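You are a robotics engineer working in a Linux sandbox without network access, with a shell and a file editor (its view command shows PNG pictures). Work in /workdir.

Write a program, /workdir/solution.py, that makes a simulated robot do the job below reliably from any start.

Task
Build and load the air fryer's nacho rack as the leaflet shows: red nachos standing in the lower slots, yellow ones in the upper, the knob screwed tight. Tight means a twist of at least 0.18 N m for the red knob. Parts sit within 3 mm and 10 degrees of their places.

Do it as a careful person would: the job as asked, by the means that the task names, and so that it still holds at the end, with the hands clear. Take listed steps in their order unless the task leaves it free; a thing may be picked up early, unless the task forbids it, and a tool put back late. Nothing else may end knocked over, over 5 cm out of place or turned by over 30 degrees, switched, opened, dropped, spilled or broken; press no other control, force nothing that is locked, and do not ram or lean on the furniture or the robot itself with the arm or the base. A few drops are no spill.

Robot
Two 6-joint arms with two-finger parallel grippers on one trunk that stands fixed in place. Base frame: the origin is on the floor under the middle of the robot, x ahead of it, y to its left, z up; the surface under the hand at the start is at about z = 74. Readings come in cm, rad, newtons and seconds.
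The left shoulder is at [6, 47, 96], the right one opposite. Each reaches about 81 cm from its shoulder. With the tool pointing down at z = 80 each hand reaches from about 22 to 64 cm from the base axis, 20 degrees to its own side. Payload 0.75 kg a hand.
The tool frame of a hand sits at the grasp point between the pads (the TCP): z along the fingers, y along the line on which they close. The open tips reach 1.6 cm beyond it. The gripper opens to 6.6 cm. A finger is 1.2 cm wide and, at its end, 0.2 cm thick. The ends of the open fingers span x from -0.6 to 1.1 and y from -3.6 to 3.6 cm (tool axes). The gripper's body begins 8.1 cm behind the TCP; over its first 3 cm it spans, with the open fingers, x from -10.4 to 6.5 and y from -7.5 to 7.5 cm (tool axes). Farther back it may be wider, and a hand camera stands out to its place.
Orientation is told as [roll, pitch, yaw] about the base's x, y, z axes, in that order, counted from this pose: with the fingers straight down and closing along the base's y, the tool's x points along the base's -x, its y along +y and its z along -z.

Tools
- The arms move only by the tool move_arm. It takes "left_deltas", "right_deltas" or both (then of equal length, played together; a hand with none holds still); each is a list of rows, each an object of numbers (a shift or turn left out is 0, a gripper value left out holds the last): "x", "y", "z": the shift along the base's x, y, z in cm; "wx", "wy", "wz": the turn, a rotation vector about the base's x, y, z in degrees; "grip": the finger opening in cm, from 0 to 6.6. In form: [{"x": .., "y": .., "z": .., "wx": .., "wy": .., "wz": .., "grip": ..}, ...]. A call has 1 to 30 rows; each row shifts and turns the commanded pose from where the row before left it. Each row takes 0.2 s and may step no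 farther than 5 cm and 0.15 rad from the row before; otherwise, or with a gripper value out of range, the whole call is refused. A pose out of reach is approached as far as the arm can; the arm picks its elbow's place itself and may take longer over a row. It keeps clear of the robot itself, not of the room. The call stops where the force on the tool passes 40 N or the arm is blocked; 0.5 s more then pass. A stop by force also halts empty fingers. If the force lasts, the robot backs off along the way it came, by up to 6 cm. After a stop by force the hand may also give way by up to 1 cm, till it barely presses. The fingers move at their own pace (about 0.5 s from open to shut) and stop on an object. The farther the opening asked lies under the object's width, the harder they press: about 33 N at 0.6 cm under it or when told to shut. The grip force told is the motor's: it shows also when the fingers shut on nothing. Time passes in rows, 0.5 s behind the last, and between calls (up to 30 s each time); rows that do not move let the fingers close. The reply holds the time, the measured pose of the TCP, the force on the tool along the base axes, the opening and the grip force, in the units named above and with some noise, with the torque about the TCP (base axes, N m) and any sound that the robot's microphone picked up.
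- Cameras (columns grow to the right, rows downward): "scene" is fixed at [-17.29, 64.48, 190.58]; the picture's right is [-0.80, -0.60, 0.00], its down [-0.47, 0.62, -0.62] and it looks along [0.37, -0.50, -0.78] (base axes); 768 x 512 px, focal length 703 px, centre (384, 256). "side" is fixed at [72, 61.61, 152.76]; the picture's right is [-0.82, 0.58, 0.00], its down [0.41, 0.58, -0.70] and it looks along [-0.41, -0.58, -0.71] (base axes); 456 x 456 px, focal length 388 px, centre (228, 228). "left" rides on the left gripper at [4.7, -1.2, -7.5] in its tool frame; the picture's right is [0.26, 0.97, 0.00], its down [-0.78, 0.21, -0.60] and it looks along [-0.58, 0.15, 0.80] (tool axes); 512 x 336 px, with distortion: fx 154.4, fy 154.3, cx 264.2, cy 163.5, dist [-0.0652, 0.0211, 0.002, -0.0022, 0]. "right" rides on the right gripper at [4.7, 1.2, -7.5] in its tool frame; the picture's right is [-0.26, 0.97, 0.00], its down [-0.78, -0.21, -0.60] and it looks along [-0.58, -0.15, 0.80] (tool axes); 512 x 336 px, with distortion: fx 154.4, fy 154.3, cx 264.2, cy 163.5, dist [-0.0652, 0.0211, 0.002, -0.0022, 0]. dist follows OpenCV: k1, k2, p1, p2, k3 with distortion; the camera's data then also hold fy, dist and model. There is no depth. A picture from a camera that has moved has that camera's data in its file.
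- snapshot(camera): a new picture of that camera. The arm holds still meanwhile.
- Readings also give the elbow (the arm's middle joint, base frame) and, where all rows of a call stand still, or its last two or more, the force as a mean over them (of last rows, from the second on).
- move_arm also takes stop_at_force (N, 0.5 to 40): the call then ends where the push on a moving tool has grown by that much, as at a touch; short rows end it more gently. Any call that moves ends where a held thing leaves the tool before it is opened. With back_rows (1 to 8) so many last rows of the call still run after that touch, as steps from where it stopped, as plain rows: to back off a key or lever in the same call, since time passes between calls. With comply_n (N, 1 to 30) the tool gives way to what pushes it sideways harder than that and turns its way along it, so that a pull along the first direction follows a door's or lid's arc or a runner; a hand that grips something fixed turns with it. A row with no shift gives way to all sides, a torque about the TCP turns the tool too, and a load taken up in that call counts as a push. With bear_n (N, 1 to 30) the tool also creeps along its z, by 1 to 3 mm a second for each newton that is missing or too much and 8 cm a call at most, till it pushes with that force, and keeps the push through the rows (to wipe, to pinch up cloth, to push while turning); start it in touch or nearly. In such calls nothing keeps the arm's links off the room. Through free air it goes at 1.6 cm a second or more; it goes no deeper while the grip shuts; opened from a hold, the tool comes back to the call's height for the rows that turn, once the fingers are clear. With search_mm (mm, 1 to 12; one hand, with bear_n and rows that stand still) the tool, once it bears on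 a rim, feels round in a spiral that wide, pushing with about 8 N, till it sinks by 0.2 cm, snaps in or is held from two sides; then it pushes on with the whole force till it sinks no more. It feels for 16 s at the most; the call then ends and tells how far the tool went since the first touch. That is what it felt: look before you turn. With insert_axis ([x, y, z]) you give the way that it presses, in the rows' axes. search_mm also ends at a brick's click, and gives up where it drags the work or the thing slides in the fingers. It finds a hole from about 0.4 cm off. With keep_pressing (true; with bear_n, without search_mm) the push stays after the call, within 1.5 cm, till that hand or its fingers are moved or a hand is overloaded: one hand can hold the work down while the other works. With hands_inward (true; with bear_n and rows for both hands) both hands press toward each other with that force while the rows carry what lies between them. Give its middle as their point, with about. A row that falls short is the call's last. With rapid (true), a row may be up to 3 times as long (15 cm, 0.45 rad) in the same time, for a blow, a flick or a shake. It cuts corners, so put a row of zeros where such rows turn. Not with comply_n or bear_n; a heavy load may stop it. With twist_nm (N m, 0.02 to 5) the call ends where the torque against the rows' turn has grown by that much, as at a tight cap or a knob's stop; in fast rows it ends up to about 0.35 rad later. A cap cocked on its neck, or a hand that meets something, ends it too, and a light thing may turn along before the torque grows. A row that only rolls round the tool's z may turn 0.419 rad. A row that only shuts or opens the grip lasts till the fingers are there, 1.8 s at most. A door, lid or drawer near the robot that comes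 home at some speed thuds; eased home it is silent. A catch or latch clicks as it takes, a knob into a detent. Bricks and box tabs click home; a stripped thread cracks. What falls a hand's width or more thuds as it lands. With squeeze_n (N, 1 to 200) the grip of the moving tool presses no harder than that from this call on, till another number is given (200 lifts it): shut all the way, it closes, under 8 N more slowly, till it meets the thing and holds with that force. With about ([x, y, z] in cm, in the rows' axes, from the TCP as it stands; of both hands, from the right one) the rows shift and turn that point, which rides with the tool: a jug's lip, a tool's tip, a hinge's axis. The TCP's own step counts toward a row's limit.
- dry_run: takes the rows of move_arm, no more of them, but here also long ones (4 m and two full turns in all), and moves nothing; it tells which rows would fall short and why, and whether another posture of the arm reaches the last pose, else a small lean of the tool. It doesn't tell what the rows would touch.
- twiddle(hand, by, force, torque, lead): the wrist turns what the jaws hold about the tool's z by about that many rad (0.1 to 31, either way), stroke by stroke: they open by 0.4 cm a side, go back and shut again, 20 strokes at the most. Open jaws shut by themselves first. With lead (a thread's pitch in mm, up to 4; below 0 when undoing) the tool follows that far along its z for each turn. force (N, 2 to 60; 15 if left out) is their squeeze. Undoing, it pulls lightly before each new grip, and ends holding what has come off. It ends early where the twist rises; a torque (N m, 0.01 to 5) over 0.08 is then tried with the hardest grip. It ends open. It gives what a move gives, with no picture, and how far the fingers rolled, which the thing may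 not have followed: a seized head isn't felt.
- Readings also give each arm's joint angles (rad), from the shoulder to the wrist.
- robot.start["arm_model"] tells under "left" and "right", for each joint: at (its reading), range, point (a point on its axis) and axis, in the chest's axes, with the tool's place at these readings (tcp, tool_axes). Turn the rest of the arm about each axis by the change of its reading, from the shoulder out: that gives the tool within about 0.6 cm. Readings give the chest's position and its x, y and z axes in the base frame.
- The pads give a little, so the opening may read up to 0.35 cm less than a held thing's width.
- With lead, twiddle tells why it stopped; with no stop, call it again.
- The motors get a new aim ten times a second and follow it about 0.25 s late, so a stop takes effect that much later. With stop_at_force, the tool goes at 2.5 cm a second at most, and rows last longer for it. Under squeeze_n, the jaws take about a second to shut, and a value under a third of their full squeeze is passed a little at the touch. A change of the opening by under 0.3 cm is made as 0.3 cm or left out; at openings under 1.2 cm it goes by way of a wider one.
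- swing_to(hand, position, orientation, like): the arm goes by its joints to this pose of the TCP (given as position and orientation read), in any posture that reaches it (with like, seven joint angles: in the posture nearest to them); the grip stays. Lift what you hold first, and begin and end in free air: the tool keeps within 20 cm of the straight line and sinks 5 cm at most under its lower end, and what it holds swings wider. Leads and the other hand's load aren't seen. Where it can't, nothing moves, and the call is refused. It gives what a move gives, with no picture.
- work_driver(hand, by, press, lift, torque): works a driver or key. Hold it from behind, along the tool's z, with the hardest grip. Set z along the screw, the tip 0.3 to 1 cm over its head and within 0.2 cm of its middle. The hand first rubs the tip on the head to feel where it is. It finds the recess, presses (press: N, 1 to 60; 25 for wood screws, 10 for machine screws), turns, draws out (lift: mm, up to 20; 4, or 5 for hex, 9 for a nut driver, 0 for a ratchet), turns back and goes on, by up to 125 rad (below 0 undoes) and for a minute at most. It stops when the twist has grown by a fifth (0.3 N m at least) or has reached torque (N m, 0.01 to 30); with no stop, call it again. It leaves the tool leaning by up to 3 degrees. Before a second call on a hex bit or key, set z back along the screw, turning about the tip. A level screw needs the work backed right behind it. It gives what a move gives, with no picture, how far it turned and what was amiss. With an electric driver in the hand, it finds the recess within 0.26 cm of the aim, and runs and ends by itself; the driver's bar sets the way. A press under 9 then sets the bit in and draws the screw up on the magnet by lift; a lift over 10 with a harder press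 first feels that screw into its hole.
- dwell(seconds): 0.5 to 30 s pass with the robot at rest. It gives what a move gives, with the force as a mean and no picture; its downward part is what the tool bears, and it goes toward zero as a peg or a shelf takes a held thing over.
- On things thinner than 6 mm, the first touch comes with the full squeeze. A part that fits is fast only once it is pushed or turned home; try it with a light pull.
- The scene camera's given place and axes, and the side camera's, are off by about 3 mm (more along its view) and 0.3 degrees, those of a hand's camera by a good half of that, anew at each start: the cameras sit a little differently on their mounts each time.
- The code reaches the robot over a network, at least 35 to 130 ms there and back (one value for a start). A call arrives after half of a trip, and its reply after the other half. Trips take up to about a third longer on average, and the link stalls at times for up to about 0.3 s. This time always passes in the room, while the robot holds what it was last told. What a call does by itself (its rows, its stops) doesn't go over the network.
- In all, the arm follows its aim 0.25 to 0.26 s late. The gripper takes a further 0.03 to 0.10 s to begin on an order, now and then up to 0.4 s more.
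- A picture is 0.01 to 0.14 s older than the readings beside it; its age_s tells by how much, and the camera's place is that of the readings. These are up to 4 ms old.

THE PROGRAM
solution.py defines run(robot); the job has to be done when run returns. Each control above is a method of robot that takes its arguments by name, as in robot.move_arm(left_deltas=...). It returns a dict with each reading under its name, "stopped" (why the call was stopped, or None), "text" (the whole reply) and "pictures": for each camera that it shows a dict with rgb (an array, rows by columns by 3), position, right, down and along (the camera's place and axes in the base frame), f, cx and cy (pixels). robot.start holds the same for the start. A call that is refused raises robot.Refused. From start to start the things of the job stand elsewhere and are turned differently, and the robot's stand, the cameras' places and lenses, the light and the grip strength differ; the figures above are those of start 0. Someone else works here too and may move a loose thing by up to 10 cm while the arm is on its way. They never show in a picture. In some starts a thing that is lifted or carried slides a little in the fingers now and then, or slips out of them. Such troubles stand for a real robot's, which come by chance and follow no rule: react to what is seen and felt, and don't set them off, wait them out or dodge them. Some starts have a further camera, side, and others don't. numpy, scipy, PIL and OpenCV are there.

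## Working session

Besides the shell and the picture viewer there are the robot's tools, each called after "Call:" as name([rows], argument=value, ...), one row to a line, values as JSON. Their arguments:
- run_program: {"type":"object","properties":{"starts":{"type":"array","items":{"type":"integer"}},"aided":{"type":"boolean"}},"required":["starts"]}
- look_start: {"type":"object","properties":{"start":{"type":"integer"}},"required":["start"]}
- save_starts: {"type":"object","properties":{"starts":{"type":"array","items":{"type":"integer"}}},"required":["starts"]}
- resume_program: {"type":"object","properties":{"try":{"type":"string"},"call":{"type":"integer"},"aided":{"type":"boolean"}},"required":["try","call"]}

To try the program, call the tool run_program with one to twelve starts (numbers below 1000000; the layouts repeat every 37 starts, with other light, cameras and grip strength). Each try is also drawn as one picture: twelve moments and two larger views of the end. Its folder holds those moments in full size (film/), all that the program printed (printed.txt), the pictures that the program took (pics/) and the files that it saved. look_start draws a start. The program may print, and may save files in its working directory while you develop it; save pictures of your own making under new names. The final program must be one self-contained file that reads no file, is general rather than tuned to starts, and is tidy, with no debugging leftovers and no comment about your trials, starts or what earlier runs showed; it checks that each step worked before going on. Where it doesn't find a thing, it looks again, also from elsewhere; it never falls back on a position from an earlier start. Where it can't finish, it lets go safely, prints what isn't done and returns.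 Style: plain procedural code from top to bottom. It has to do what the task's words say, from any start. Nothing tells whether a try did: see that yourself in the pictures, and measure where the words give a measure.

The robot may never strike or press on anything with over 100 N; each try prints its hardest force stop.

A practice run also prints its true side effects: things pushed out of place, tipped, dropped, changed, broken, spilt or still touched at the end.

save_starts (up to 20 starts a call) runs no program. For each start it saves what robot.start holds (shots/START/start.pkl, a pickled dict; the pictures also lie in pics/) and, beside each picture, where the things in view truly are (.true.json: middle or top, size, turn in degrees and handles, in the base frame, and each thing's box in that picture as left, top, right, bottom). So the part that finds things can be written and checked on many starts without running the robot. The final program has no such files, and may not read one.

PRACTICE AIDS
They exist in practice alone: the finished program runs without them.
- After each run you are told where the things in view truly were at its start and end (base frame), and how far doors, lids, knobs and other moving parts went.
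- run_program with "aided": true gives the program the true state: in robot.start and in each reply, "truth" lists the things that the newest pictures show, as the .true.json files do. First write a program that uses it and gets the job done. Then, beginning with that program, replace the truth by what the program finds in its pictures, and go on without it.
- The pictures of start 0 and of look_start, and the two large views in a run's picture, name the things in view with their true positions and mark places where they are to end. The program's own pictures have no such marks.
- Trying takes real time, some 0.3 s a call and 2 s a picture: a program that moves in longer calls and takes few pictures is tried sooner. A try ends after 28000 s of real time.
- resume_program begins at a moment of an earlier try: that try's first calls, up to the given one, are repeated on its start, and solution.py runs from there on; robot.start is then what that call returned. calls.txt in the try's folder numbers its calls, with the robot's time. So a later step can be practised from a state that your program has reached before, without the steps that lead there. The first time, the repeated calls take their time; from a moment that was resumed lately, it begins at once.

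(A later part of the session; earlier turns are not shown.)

View /workdir/tmp/a.png

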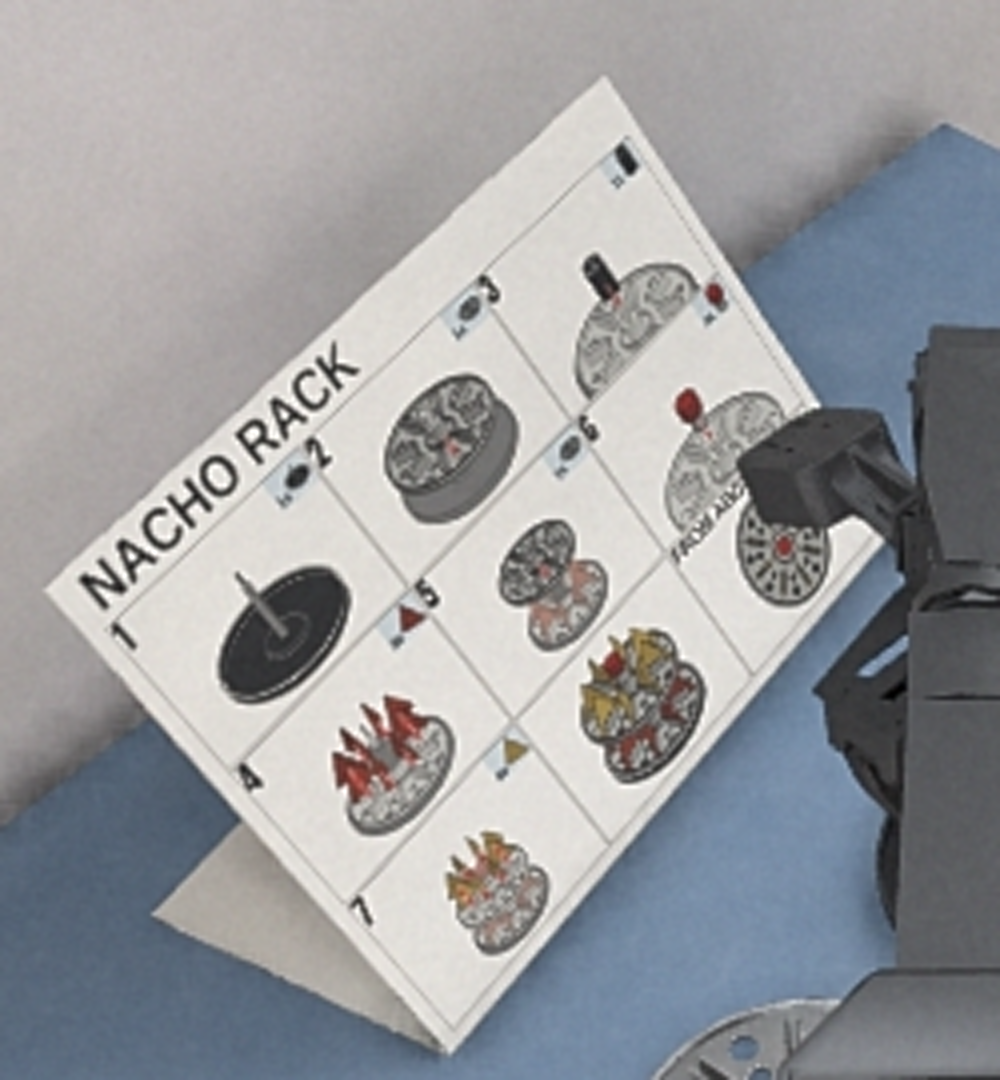

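View /workdir/tmp/b.png

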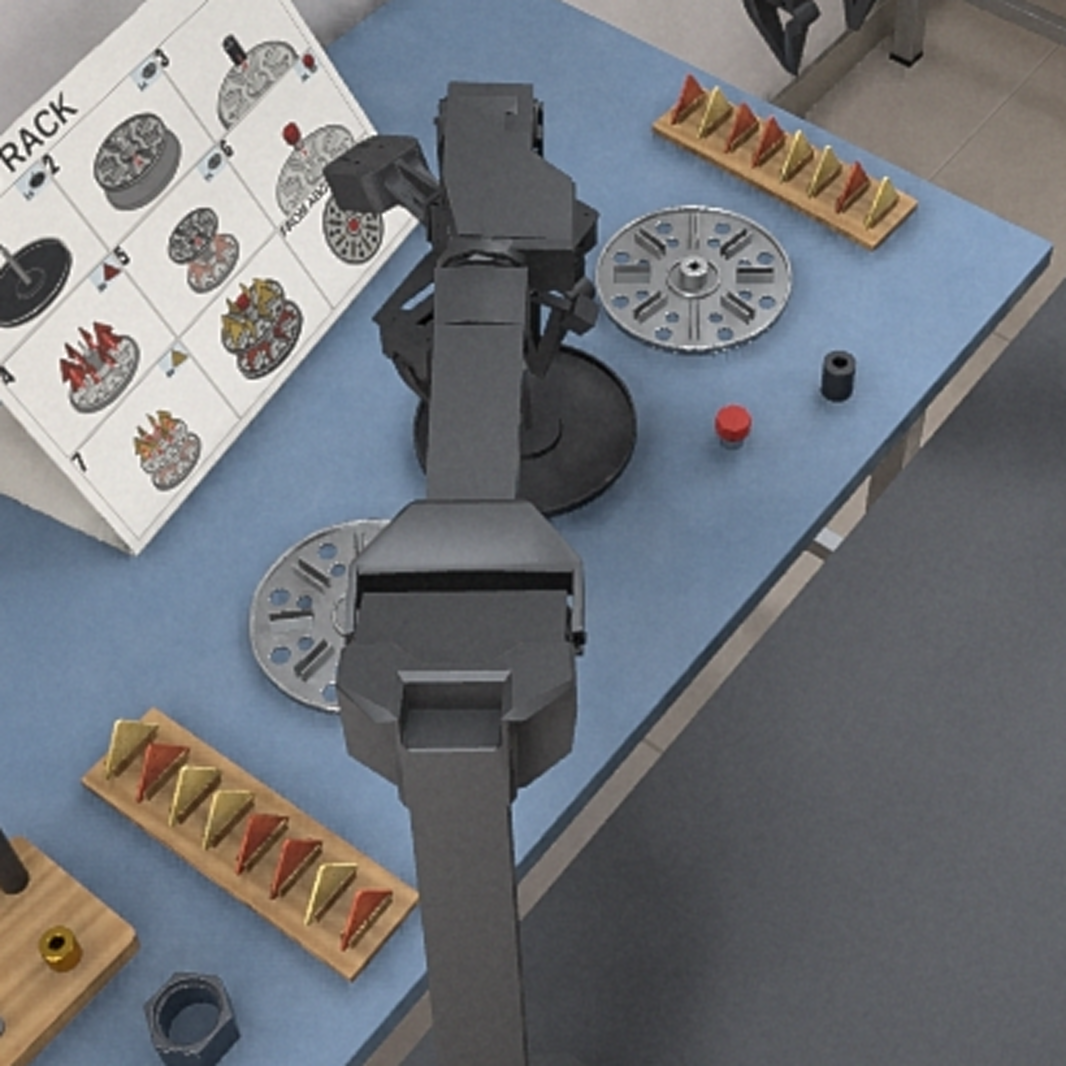

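```bash
cd /workdir; cat > tmp/v2.py <<'E'
import pickle,cv2,numpy as np,json,glob
for i in range(37):
    T={}
    for f in glob.glob(f'shots/{i}/pics/*.true.json'):
        for t in json.load(open(f))['things']:
            T[(t['name'],tuple(t['centre']))]=t
    s=pickle.load(open(f'shots/{i}/start.pkl','rb'))
    o=[]
    for (n,c),t in T.items():
        if 'nacho' in n: continue
        o.append(f"{n.split()[-1]} {c} {t['yaw']:.0f} s{t['size'] if i<3 else ''}")
    N=[(c,t['yaw']) for (n,c),t in T.items() if 'nacho' in n]
    L=[x for x in N if x[0][1]>0]; R=[x for x in N if x[0][1]<0]
    f=lambda L: f"n{len(L)} x{min(c[0] for c,_ in L):.0f}-{max(c[0] for c,_ in L):.0f} y{np.mean([c[1] for c,_ in L]):.0f} z{L[0][0][2]} {L[0][1]:.0f}" if L else '-'
    print(i,'; '.join(sorted(o)),'|',f(L),'|',f(R), list(s['pictures']), s['left_position'], s['right_position'])
ims=[]
for i in range(1,13):
    s=pickle.load(open(f'shots/{i}/start.pkl','rb'))
    ims.append(cv2.resize(s['pictures']['scene']['rgb'][:,:,::-1],(576,384),interpolation=cv2.INTER_AREA))
cv2.imwrite('tmp/a.png',np.vstack([np.hstack(ims[i:i+3]) for i in range(0,12,3)]))
E
python3 tmp/v2.py
```

```text
0 pan (47.0, -3.0, 79.1) -90 s[18.0, 18.0, 10.1]; rack (45.4, 17.8, 75.0) -90 s[17.0, 16.9, 2.1]; rack (46.2, -24.8, 75.0) 82 s[17.0, 16.9, 2.1]; riser (29.5, -22.1, 75.8) -97 s[2.7, 2.7, 3.6] | n8 x28-50 y36 z77.5 -88 | n4 x40-59 y-41 z77.5 -92 ['scene', 'right', 'left', 'side'] [33.01, 12.94, 105.99] [34.81, -23.24, 108.55]
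1 pan (47.0, -3.0, 79.1) -90 s[18.0, 18.0, 10.1]; rack (37.5, -22.8, 75.0) -80 s[17.0, 16.9, 2.1]; rack (38.2, 16.5, 75.0) -78 s[17.0, 16.9, 2.1]; riser (57.1, 20.0, 75.8) 27 s[2.7, 2.7, 3.6] | n8 x39-60 y35 z77.5 -106 | n4 x36-55 y-39 z77.5 -82 ['scene', 'right', 'left', 'side'] [34.25, 8.89, 99.07] [32.32, -14.47, 101.77]
2 pan (47.0, -8.0, 79.1) -90 s[18.0, 18.0, 10.1]; rack (39.8, -27.9, 75.0) -75 s[17.0, 16.9, 2.1]; rack (40.6, 16.1, 75.0) -87 s[17.0, 16.9, 2.1]; riser (32.1, -9.8, 75.8) 14 s[2.7, 2.7, 3.6] | n8 x41-63 y32 z77.5 -90 | n4 x34-52 y-46 z77.5 -84 ['scene', 'right', 'left', 'side'] [34.8, 6.43, 98.95] [32.21, -26.77, 107.47]
3 pan (44.0, 0.7, 79.1) -90 s; rack (50.8, -19.1, 75.0) 85 s; rack (59.2, 21.0, 75.0) 100 s; riser (30.7, -4.2, 75.8) -123 s | n8 x44-66 y36 z77.5 -91 | n4 x43-61 y-34 z77.5 -92 ['scene', 'right', 'left', 'side'] [33.17, 12.29, 99.21] [32.97, -12.95, 105.18]
4 pan (42.0, 12.0, 79.1) -90 s; rack (32.6, -7.8, 75.0) -92 s; rack (35.7, 31.7, 75.0) -84 s; riser (55.8, 3.3, 75.8) -78 s | n8 x30-51 y49 z77.5 -80 | n4 x41-59 y-24 z77.5 -83 ['scene', 'right', 'left', 'side'] [40.91, 24.26, 102.23] [34.06, -9.71, 104.33]
5 pan (47.0, 2.0, 79.1) -90 s; rack (36.1, -17.1, 75.0) -82 s; rack (38.0, 24.4, 75.0) -84 s; riser (55.6, 17.7, 75.8) -95 s | n8 x35-56 y42 z77.5 -98 | n4 x38-57 y-34 z77.5 -95 ['scene', 'right', 'left', 'side'] [40.72, 27.85, 106.16] [33.64, -10.88, 102.62]
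6 pan (57.0, 2.0, 79.1) -90 s; rack (47.5, -17.5, 75.0) -78 s; rack (49.8, 22.8, 75.0) -85 s; riser (65.5, 14.7, 75.8) -154 s | n8 x52-73 y39 z77.5 -93 | n4 x40-59 y-35 z77.5 -84 ['scene', 'right', 'left', 'side'] [36.29, 20.84, 105.19] [32.91, -13.17, 101.5]
7 pan (52.0, 2.0, 79.1) -90 s; rack (42.1, 22.0, 75.0) -76 s; rack (44.4, -17.3, 75.0) -82 s; riser (67.4, -13.4, 75.8) -149 s | n8 x35-56 y39 z77.5 -89 | n4 x35-54 y-34 z77.5 -89 ['scene', 'right', 'left', 'side'] [32.84, 13.21, 102.39] [31.77, -15.61, 102.55]
8 pan (47.0, -3.0, 79.1) -90 s; rack (36.8, 18.4, 75.0) -93 s; rack (45.2, -23.4, 75.0) -7 s; riser (59.1, 17.9, 75.8) 157 s | n8 x33-55 y35 z77.5 -87 | n4 x41-59 y-41 z77.5 -92 ['scene', 'right', 'left', 'side'] [34.8, 6.51, 99.02] [31.49, -16.17, 109.28]
9 pan (52.0, 2.0, 79.1) -90 s; rack (41.9, 22.8, 75.0) -83 s; rack (45.7, -19.4, 75.0) -72 s; riser (60.4, 16.8, 75.8) -33 s | n8 x43-64 y41 z77.5 -85 | n4 x38-57 y-37 z77.5 -92 ['scene', 'right', 'left', 'side'] [32.23, 14.64, 101.11] [33.48, -11.47, 99.07]
10 pan (52.0, 2.0, 79.1) -90 s; rack (41.6, -18.1, 75.0) -5 s; rack (41.9, 22.6, 75.0) -75 s; riser (32.6, 5.9, 75.8) 74 s | n8 x44-65 y41 z77.5 -100 | n4 x39-57 y-34 z77.5 -97 ['scene', 'right', 'left', 'side'] [40.9, 25.21, 101.26] [34.1, -9.42, 101.21]
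11 pan (47.0, -3.0, 79.1) -90 s; rack (37.5, 16.5, 75.0) -78 s; rack (39.9, -23.0, 75.0) -90 s; riser (54.4, 11.8, 75.8) 12 s | n8 x35-56 y34 z77.5 -100 | n4 x36-54 y-41 z77.5 -83 ['scene', 'right', 'left', 'side'] [33.54, 11.33, 99.12] [37.11, -19.31, 101.85]
12 pan (52.0, -8.0, 79.1) -90 s; rack (41.9, -28.0, 75.0) -87 s; rack (44.2, 11.8, 75.0) -79 s; riser (35.3, -9.2, 75.8) -7 s | n8 x34-55 y30 z77.5 -105 | n4 x42-61 y-45 z77.5 -82 ['scene', 'right', 'left', 'side'] [34.33, 8.6, 101.15] [30.42, -18.14, 112.17]
13 pan (57.0, 7.0, 79.1) -90 s; rack (47.9, 27.4, 75.0) -82 s; rack (54.9, -14.7, 75.0) 85 s; riser (63.8, 21.3, 75.8) -77 s | n8 x41-63 y47 z77.5 -86 | n4 x45-64 y-31 z77.5 -98 ['scene', 'right', 'left', 'side'] [34.84, 23.24, 108.5] [33.77, -10.51, 101.34]
14 pan (57.0, -3.0, 79.1) -90 s; rack (48.2, -23.1, 75.0) -80 s; rack (48.2, 18.3, 75.0) -70 s; riser (40.3, -6.3, 75.8) 48 s | n8 x44-65 y37 z77.5 -96 | n4 x48-66 y-41 z77.5 -86 ['scene', 'right', 'left', 'side'] [26.08, 12.78, 108.56] [26.08, -12.76, 109.63]
15 pan (49.4, -7.6, 79.1) -88 s; rack (46.5, -27.9, 75.0) -84 s; rack (51.2, 12.9, 75.0) -81 s; riser (29.7, 10.3, 75.8) 94 s | n8 x31-52 y30 z77.5 -100 | n4 x38-57 y-46 z77.5 -97 ['scene', 'right', 'left', 'side'] [34.6, 7.4, 98.96] [29.32, -19.86, 112.26]
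16 pan (62.0, 7.0, 79.1) -90 s; rack (53.2, -13.0, 75.0) -85 s; rack (53.3, 28.4, 75.0) -91 s; riser (49.5, 2.2, 75.8) 97 s | n8 x54-75 y45 z77.5 -102 | n4 x50-68 y-30 z77.5 -83 ['scene', 'right', 'left', 'side'] [31.02, 17.22, 109.52] [33.06, -12.69, 99.19]
17 pan (52.0, -8.0, 79.1) -90 s; rack (42.7, 11.4, 75.0) -80 s; rack (44.2, -27.4, 75.0) -79 s; riser (32.2, 25.2, 75.8) -170 s | n8 x38-59 y30 z77.5 -97 | n4 x38-57 y-45 z77.5 -88 ['scene', 'right', 'left', 'side'] [34.01, 9.88, 101.5] [35.01, -22.95, 104.02]
18 pan (47.0, -3.0, 79.1) -90 s; rack (35.2, 16.6, 75.0) 4 s; rack (38.2, -22.6, 75.0) -95 s; riser (29.5, -9.0, 75.8) -128 s | n8 x41-62 y36 z77.5 -103 | n4 x38-57 y-40 z77.5 -85 ['scene', 'right', 'left', 'side'] [27.89, 8.12, 106.82] [36.89, -19.69, 101.69]
19 pan (52.0, 7.0, 79.1) -90 s; rack (43.3, -12.7, 75.0) -85 s; rack (44.7, 26.8, 75.0) -77 s; riser (39.5, 9.6, 75.8) -28 s | n8 x33-55 y45 z77.5 -86 | n4 x45-64 y-31 z77.5 -83 ['scene', 'right', 'left', 'side'] [30.88, 17.39, 106.91] [27.28, -9.81, 106.89]
20 pan (57.0, -3.5, 79.1) -88 s; rack (45.4, 19.4, 75.0) -78 s; rack (46.8, -23.1, 75.0) 179 s; riser (63.6, 21.4, 75.8) -149 s | n8 x47-69 y37 z77.5 -96 | n4 x49-68 y-41 z77.5 -89 ['scene', 'right', 'left', 'side'] [33.69, 10.9, 104.04] [30.23, -18.45, 109.04]
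21 pan (52.0, -3.0, 79.1) -90 s; rack (49.7, -25.8, 75.0) -84 s; rack (56.6, 18.4, 75.0) 87 s; riser (33.9, -18.0, 75.8) -101 s | n8 x38-59 y35 z77.5 -93 | n4 x42-60 y-41 z77.5 -88 ['scene', 'right', 'left', 'side'] [27.63, 8.89, 106.51] [31.06, -17.05, 110.34]
22 pan (47.0, 7.0, 79.1) -90 s; rack (36.1, 26.8, 75.0) -81 s; rack (37.5, -12.5, 75.0) -78 s; riser (33.6, 4.1, 75.8) -92 s | n8 x28-49 y45 z77.5 -97 | n4 x38-57 y-31 z77.5 -102 ['scene', 'right', 'left', 'side'] [37.63, 18.28, 99.19] [34.46, -7.92, 102.48]
23 pan (47.0, 7.0, 79.1) -90 s; rack (42.0, 28.7, 75.0) -78 s; rack (47.4, -14.2, 75.0) 0 s; riser (32.7, 4.5, 75.8) -58 s | n8 x36-58 y46 z77.5 -93 | n4 x35-54 y-29 z77.5 -86 ['scene', 'right', 'left', 'side'] [36.27, 20.9, 103.11] [33.78, -10.45, 99.08]
24 pan (57.0, -3.0, 79.1) -90 s; rack (45.0, -23.1, 75.0) -82 s; rack (49.2, 17.7, 75.0) -79 s; riser (44.3, -4.5, 75.8) 32 s | n8 x43-64 y36 z77.5 -77 | n4 x48-67 y-40 z77.5 -94 ['scene', 'right', 'left', 'side'] [32.99, 12.86, 99.09] [32.35, -14.36, 102.95]
25 pan (47.0, 7.0, 79.1) -90 s; rack (37.2, 29.7, 75.0) -77 s; rack (37.5, -12.5, 75.0) -78 s; riser (62.9, 3.2, 75.8) 137 s | n8 x33-55 y47 z77.5 -96 | n4 x41-60 y-28 z77.5 -87 ['scene', 'right', 'left', 'side'] [30.11, 18.72, 107.94] [35.28, -2.88, 98.99]
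26 pan (57.0, 2.0, 79.1) -90 s; rack (45.8, -18.0, 75.0) -76 s; rack (45.8, 22.0, 75.0) -81 s; riser (40.6, 3.3, 75.8) 154 s | n8 x40-61 y41 z77.5 -104 | n4 x47-66 y-34 z77.5 -88 ['scene', 'right', 'left', 'side'] [31.29, 16.62, 110.77] [27.81, -8.14, 107.81]
27 pan (52.0, -8.0, 79.1) -90 s; rack (48.7, 15.2, 75.0) -89 s; rack (49.4, -29.5, 75.0) -84 s; riser (64.5, -7.2, 75.8) -119 s | n8 x44-66 y32 z77.5 -91 | n4 x51-70 y-47 z77.5 -88 ['scene', 'right', 'left', 'side'] [34.9, 5.89, 98.95] [30.12, -18.65, 110.76]
28 pan (47.0, 7.0, 79.1) -90 s; rack (38.1, -13.4, 75.0) -73 s; rack (39.1, 27.9, 75.0) -88 s; riser (61.1, 2.8, 75.8) -131 s | n8 x42-63 y46 z77.5 -79 | n4 x35-54 y-30 z77.5 -90 ['scene', 'right', 'left', 'side'] [29.42, 19.83, 111.96] [35.06, -4.72, 99.0]
29 pan (47.0, -3.0, 79.1) -90 s; rack (37.0, 17.1, 75.0) -75 s; rack (38.2, -22.4, 75.0) -80 s; riser (61.7, 1.4, 75.8) 47 s | n8 x36-58 y36 z77.5 -101 | n4 x37-56 y-38 z77.5 -91 ['scene', 'right', 'left', 'side'] [34.21, 9.05, 99.02] [32.69, -13.67, 105.09]
30 pan (47.0, 7.0, 79.1) -90 s; rack (37.2, -12.0, 75.0) -88 s; rack (38.0, 27.3, 75.0) -74 s; riser (32.2, 6.0, 75.8) 144 s | n8 x37-59 y47 z77.5 -80 | n4 x32-51 y-30 z77.5 -84 ['scene', 'right', 'left', 'side'] [36.15, 26.37, 105.33] [34.22, -9.18, 103.67]
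31 pan (56.2, -7.5, 79.1) -88 s; rack (44.0, 12.5, 75.0) -178 s; rack (47.5, -27.5, 75.0) -78 s; riser (42.4, -11.0, 75.8) -52 s | n8 x48-69 y28 z77.5 -84 | n4 x48-67 y-43 z77.5 -91 ['scene', 'right', 'left', 'side'] [33.39, 11.91, 99.08] [35.75, -21.72, 102.59]
32 pan (48.5, -7.5, 79.1) -92 s; rack (40.1, -27.4, 75.0) -80 s; rack (45.4, 12.8, 75.0) -6 s; riser (31.2, 13.8, 75.8) 8 s | n8 x34-55 y32 z77.5 -103 | n4 x34-53 y-44 z77.5 -92 ['scene', 'right', 'left', 'side'] [28.57, 5.19, 105.59] [31.87, -15.49, 102.25]
33 pan (47.0, -3.0, 79.1) -90 s; rack (38.4, -23.4, 75.0) -81 s; rack (39.0, 19.4, 75.0) -89 s; riser (34.6, -3.3, 75.8) 86 s | n8 x33-55 y36 z77.5 -92 | n4 x37-56 y-39 z77.5 -93 ['scene', 'right', 'left', 'side'] [28.23, 6.54, 104.44] [31.18, -16.88, 110.79]
34 pan (52.0, 7.0, 79.1) -90 s; rack (41.8, 27.7, 75.0) -73 s; rack (45.2, -13.0, 75.0) 86 s; riser (60.2, 27.3, 75.8) 66 s | n8 x42-63 y46 z77.5 -76 | n4 x37-55 y-30 z77.5 -99 ['scene', 'right', 'left', 'side'] [37.37, 18.87, 101.82] [33.14, -12.53, 103.09]
35 pan (47.0, -8.0, 79.1) -90 s; rack (37.5, 11.5, 75.0) -78 s; rack (37.6, -28.9, 75.0) -89 s; riser (34.9, -7.0, 75.8) -1 s | n8 x32-53 y29 z77.5 -100 | n4 x37-55 y-47 z77.5 -90 ['scene', 'right', 'left', 'side'] [34.98, 5.14, 98.95] [28.92, -20.44, 111.99]
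36 pan (57.0, -3.0, 79.1) -90 s; rack (46.0, 16.7, 75.0) -79 s; rack (50.0, -23.2, 75.0) -85 s; riser (59.3, 10.8, 75.8) -122 s | n8 x42-64 y34 z77.5 -80 | n4 x43-61 y-40 z77.5 -96 ['scene', 'right', 'left', 'side'] [27.51, 9.27, 106.57] [35.66, -21.85, 106.99]
```

View /workdir/tmp/a.png

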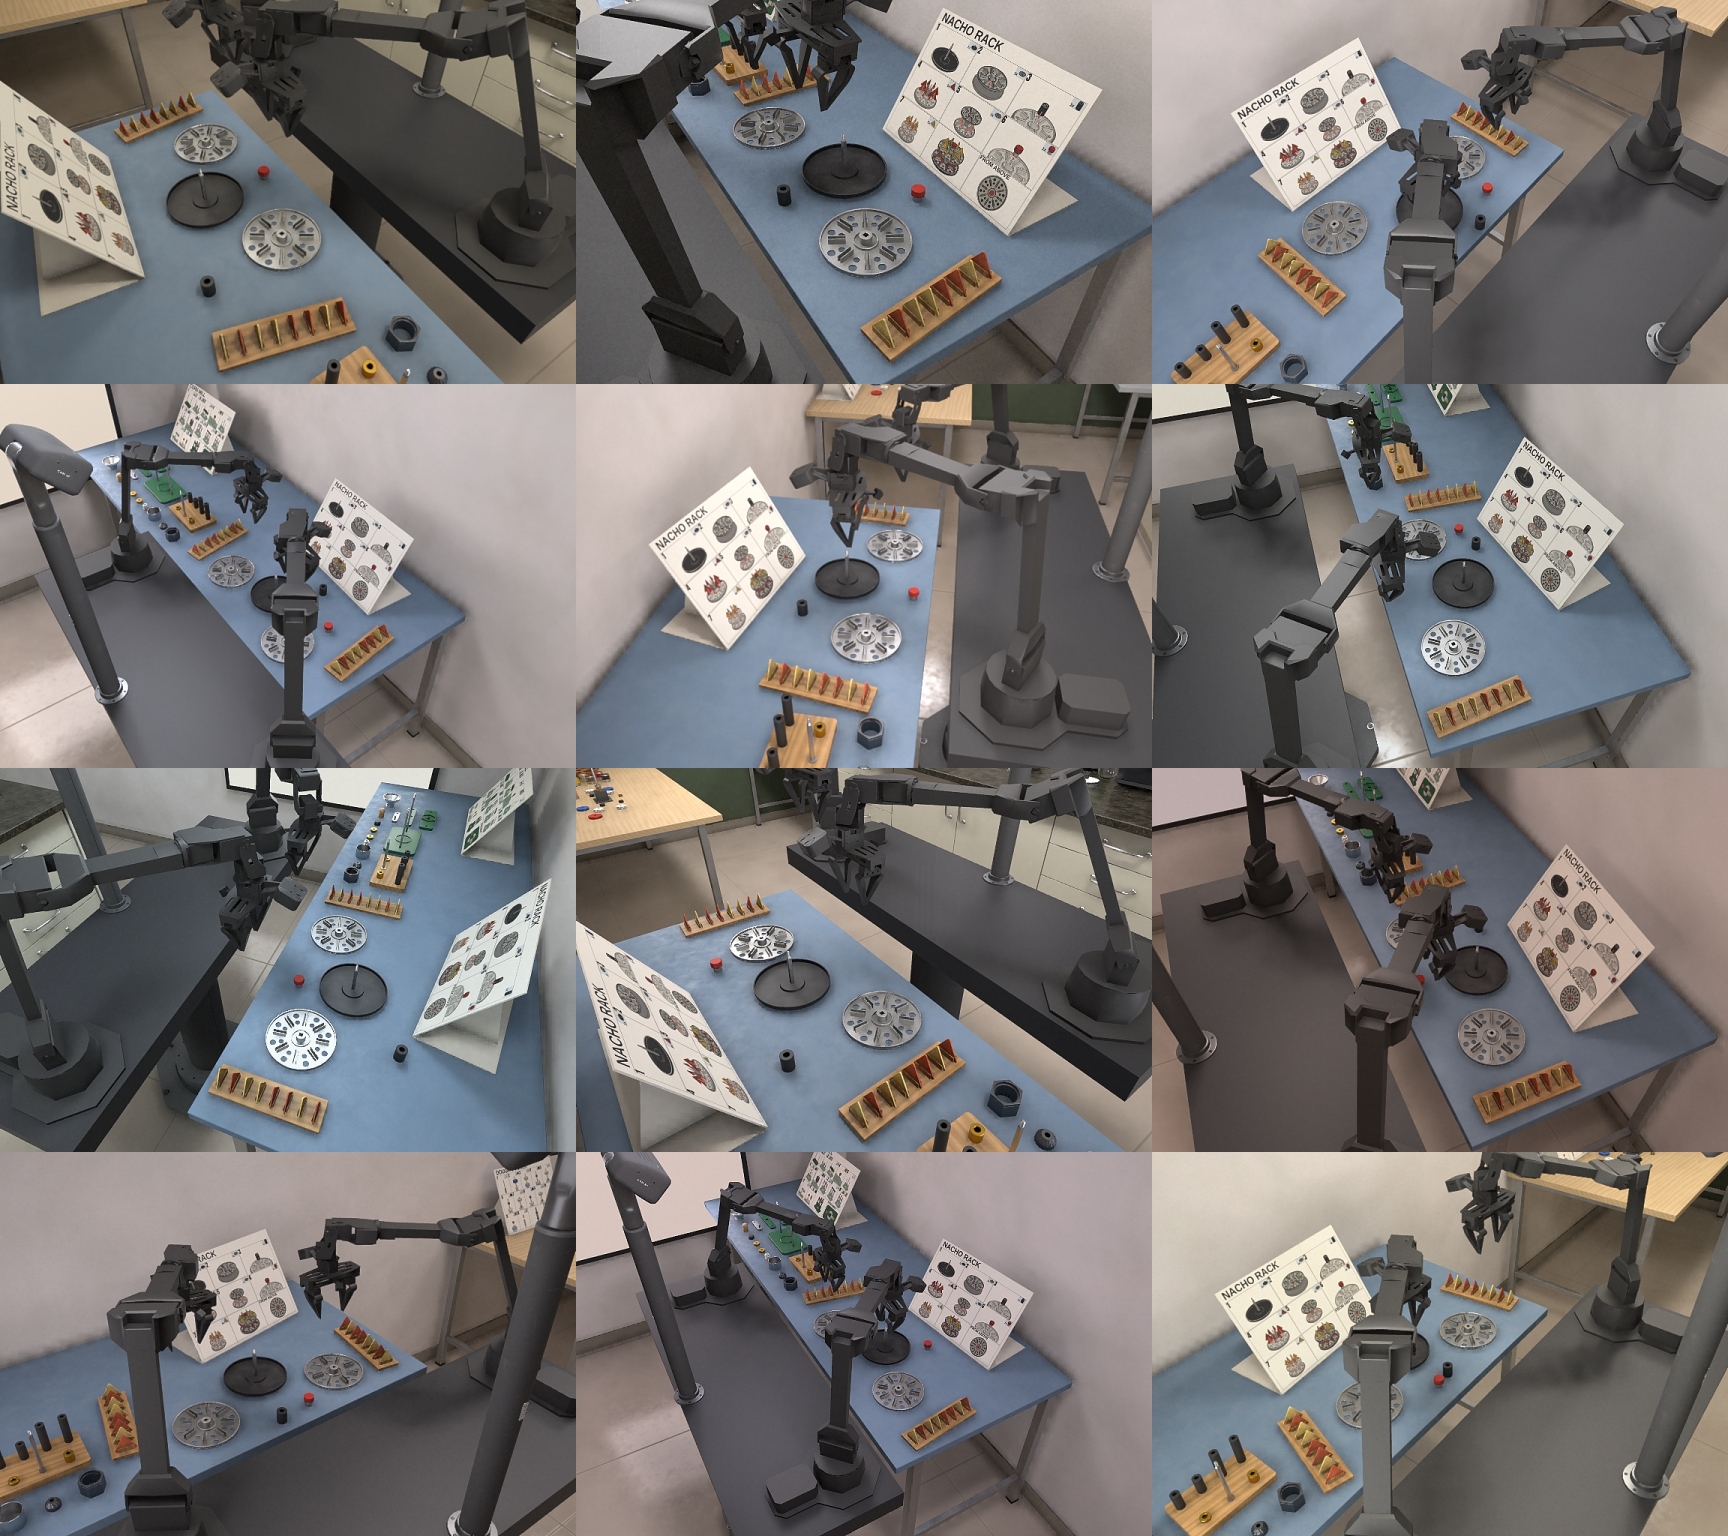

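Call:
look_start(start=2)

```text
clock: 0.0
left_position: [34.8, 6.43, 98.95]
left_orientation: [0.012, 0.009, -0.002]
left_contact_force: [0.2, -0.4, 0.7]
left_wrist_torque: [-0.02, -0.03, 0.02]
left_opening: 6.6
left_finger_force: 0.1
left_joint angles: [0.953, 0.52, 0.0, 1.056, 0.0, 1.581, 0.951]
left_elbow: [17.61, 30.6, 119.1]
right_position: [32.21, -26.77, 107.47]
right_orientation: [-0.007, 0.005, 0.0]
right_contact_force: [-0.2, 0.3, 1.3]
right_wrist_torque: [0.03, -0.04, -0.01]
right_opening: 6.6
right_finger_force: 0.0
right_joint angles: [0.658, -0.087, 0.0, 1.623, -0.002, 1.614, 0.658]
right_elbow: [8.62, -44.99, 126.39]
chest position: [-0.02, -0.0, 96.01]
chest axes: [[1.0, 0.0, 0.0], [0.0, 1.0, 0.0], [0.0, 0.0, 1.0]]
pictures: runs/003_start2/pics/000_scene.png, runs/003_start2/pics/000_right.png, runs/003_start2/pics/000_left.png, runs/003_start2/pics/000_side.png
```

```bash
cd /workdir; ls -R runs; cat > tmp/v1.py <<'E'
import pickle,cv2,numpy as np
s=pickle.load(open('shots/2/start.pkl','rb'))
im=s['pictures']['scene']['rgb']
cv2.imwrite('tmp/a.png',cv2.resize(im[0:320,400:720,::-1],None,fx=4,fy=4,interpolation=cv2.INTER_CUBIC))
cv2.imwrite('tmp/b.png',cv2.resize(im[130:512,190:600,::-1],None,fx=3,fy=3,interpolation=cv2.INTER_CUBIC))
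E
python3 tmp/v1.py
```

```text
runs:
003_start2

runs/003_start2:
pics

runs/003_start2/pics:
000_left.json
000_left.png
000_right.json
000_right.png
000_scene.json
000_scene.png
000_side.json
000_side.png
```

View /workdir/runs/003_start2/pics/000_scene.png

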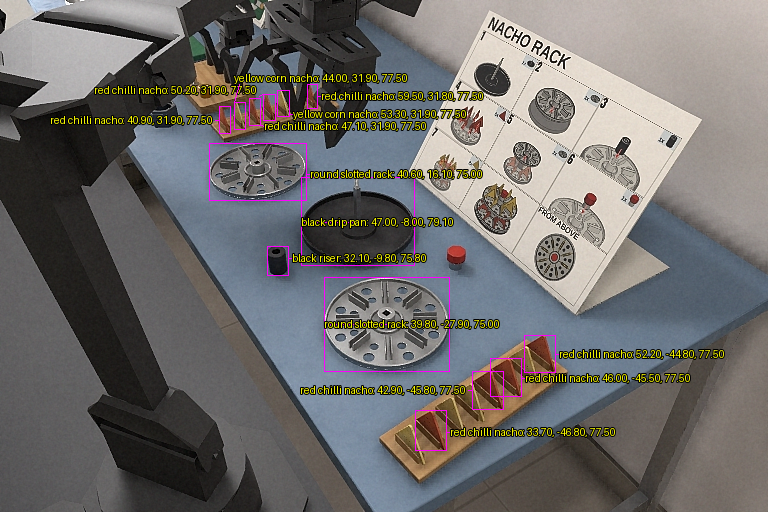

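View /workdir/tmp/a.png

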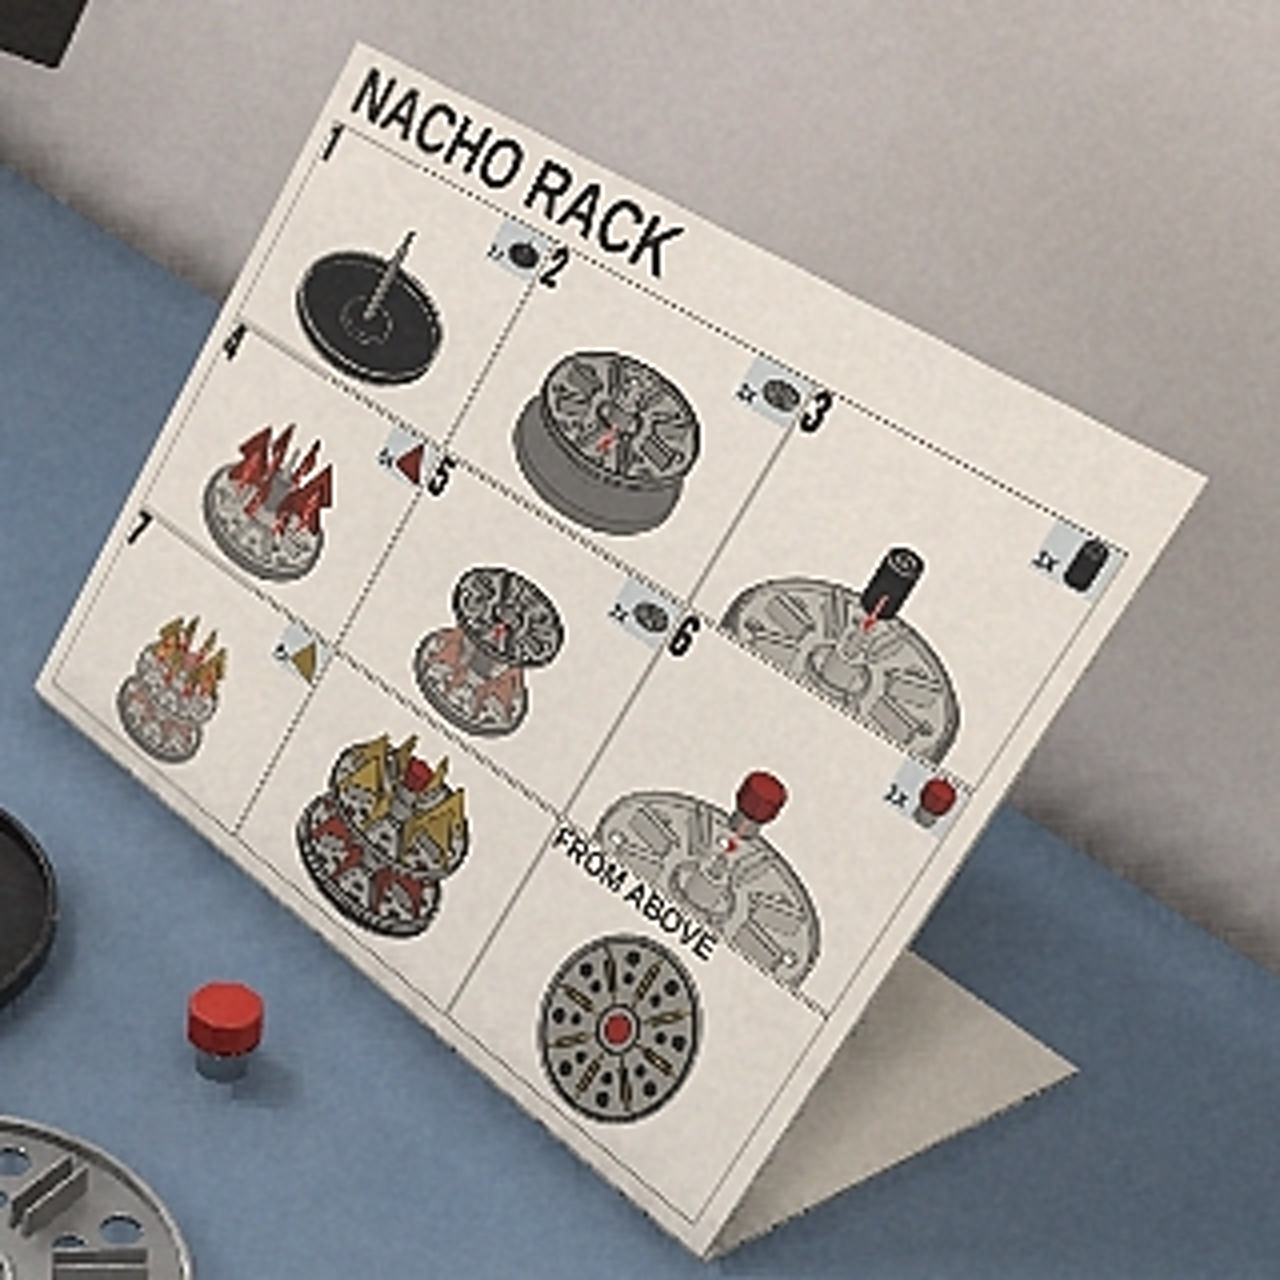

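View /workdir/tmp/b.png

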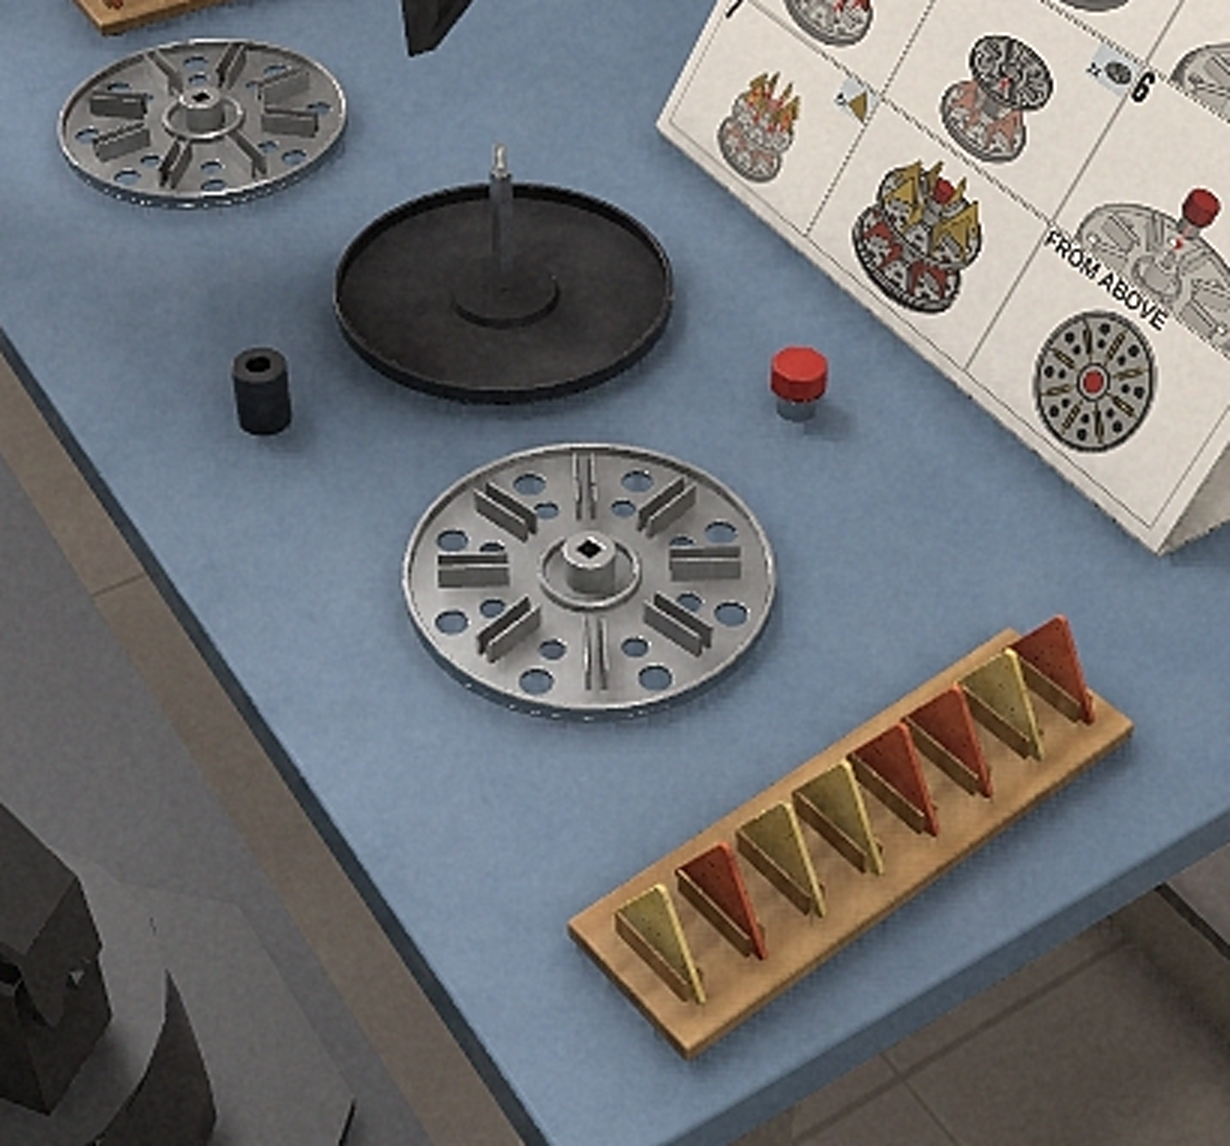

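```bash
cd /workdir
cat > dev_base.py <<'E'
import pickle, time
import numpy as np
from scipy.spatial.transform import Rotation as Rot
R0 = np.diag([-1.0, 1.0, -1.0])
LOG = []
class S: pass
st = S()
def rotm(rpy): return Rot.from_euler('xyz', rpy).as_matrix() @ R0
def pose(h): return np.array(st.r[h + '_position'], float), rotm(st.r[h + '_orientation'])
def init(robot):
    st.robot = robot; st.r = robot.start; st.cmd = {h: pose(h) for h in ('left', 'right')}
def keep(r, tag):
    d = {k: v for k, v in r.items() if k not in ('pictures',)}
    d['tag'] = tag
    return d
def snap(cam, tag=''):
    r = st.robot.snapshot(camera=cam)
    d = keep(r, tag); d['pic'] = dict(r['pictures'][cam]); d['cam'] = cam
    d['last'] = keep(st.r, '')
    LOG.append(d); return d
def save():
    pickle.dump(LOG, open('log.pkl', 'wb'))
def rows(dp, dw, step=3.0, astep=7.0, grip=None):
    n = int(max(1, np.ceil(np.linalg.norm(dp) / step), np.ceil(np.linalg.norm(dw) / astep)))
    row = dict(zip(('x', 'y', 'z', 'wx', 'wy', 'wz'), [float(v) / n for v in list(dp) + list(dw)]))
    if grip is not None: row['grip'] = grip
    return [dict(row) for _ in range(n)]
def delta(h, dp, dw=(0, 0, 0), grip=None, step=3.0, quiet=False, **kw):
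    rr = rows(np.array(dp, float), np.array(dw, float), step=step, grip=grip)
    for i in range(0, len(rr), 30):
        st.r = st.robot.move_arm(**{h + '_deltas': rr[i:i + 30]}, **kw)
    p, R = st.cmd[h]
    st.cmd[h] = (p + dp, Rot.from_rotvec(np.radians(dw)).as_matrix() @ R)
    if not quiet: show(h)
def show(h):
    p, R = pose(h); c, C = st.cmd[h]
    print(h, 't', st.r['clock'], 'pos', p, 'cmd-pos', np.round(c - p, 2), 'rot', np.round(np.degrees(Rot.from_matrix(C @ R.T).as_rotvec()), 1), 'F', st.r[h + '_contact_force'], 'T', st.r[h + '_wrist_torque'], 'open', st.r[h + '_opening'], st.r[h + '_finger_force'], st.r['stopped'])
def goto(h, p, R, grip=None, fix=0, **kw):
    c, C = st.cmd[h]
    delta(h, np.array(p, float) - c, np.degrees(Rot.from_matrix(R @ C.T).as_rotvec()), grip=grip, **kw)
    for _ in range(fix):
        m, M = pose(h)
        delta(h, np.array(p, float) - m, np.degrees(Rot.from_matrix(R @ M.T).as_rotvec()), **kw)
def tool(yaw, lean=0.0):
    return Rot.from_euler('ZY', [yaw, -lean], degrees=True).as_matrix() @ R0
E
cat dev_base.py - > solution.py <<'E'
def run(robot):
    init(robot)
    print(list(robot.start.keys()))
    h = 'right'
    goto(h, (42, -24.8, 92), tool(0))
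    print(st.r['text']); print(list(st.r.keys()), list(st.r['pictures'].keys()))
    goto(h, (42, -24.8, 92), tool(0), fix=3)
    d = snap(h, 'rack92'); print(d['text']); print(list(d.keys())); print(d.get('truth'))
    goto(h, (46.2, -24.8, 85), tool(0), fix=2); snap(h, 'rack85')
    goto(h, (46.2, -24.8, 80), tool(0), fix=2); snap(h, 'rack80')
    goto(h, (46.2, -24.8, 80), tool(0), grip=2.0); snap(h, 'rack80 g2')
    goto(h, (46.2, -24.8, 80), tool(0), grip=0.0); snap(h, 'rack80 g0')
    goto(h, (46.2, -24.8, 81), tool(45), grip=6.6, fix=1); snap(h, 'rack80 y45')
    goto(h, (46.2, -24.8, 81), tool(45, 30), fix=1); snap(h, 'rack80 y45 l30')
    goto(h, (46.2, -24.8, 90), tool(45, 0))
    goto(h, (49.6, -40.9, 88), tool(90), fix=1, grip=2.0); snap(h, 'stand')
    goto(h, (49.6, -40.9, 83), tool(90), fix=1); snap(h, 'stand')
    goto(h, (49.6, -40.9, 92), tool(45), grip=6.6)
    goto(h, (44, -6, 90), tool(45, 20), fix=1); snap(h, 'pan')
    goto(h, (47, -3, 88), tool(45, 30), fix=1); snap(h, 'pan')
    goto(h, (35, -15, 90), tool(45, 0))
    goto(h, (35, -15, 82), tool(45, 0), fix=1); snap(h, 'knob')
    goto(h, (29.5, -22.1, 82), tool(45, 0), fix=1); snap(h, 'riser')
    snap('scene'); snap('side')
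    save()
E
```

```text
(no output)
```

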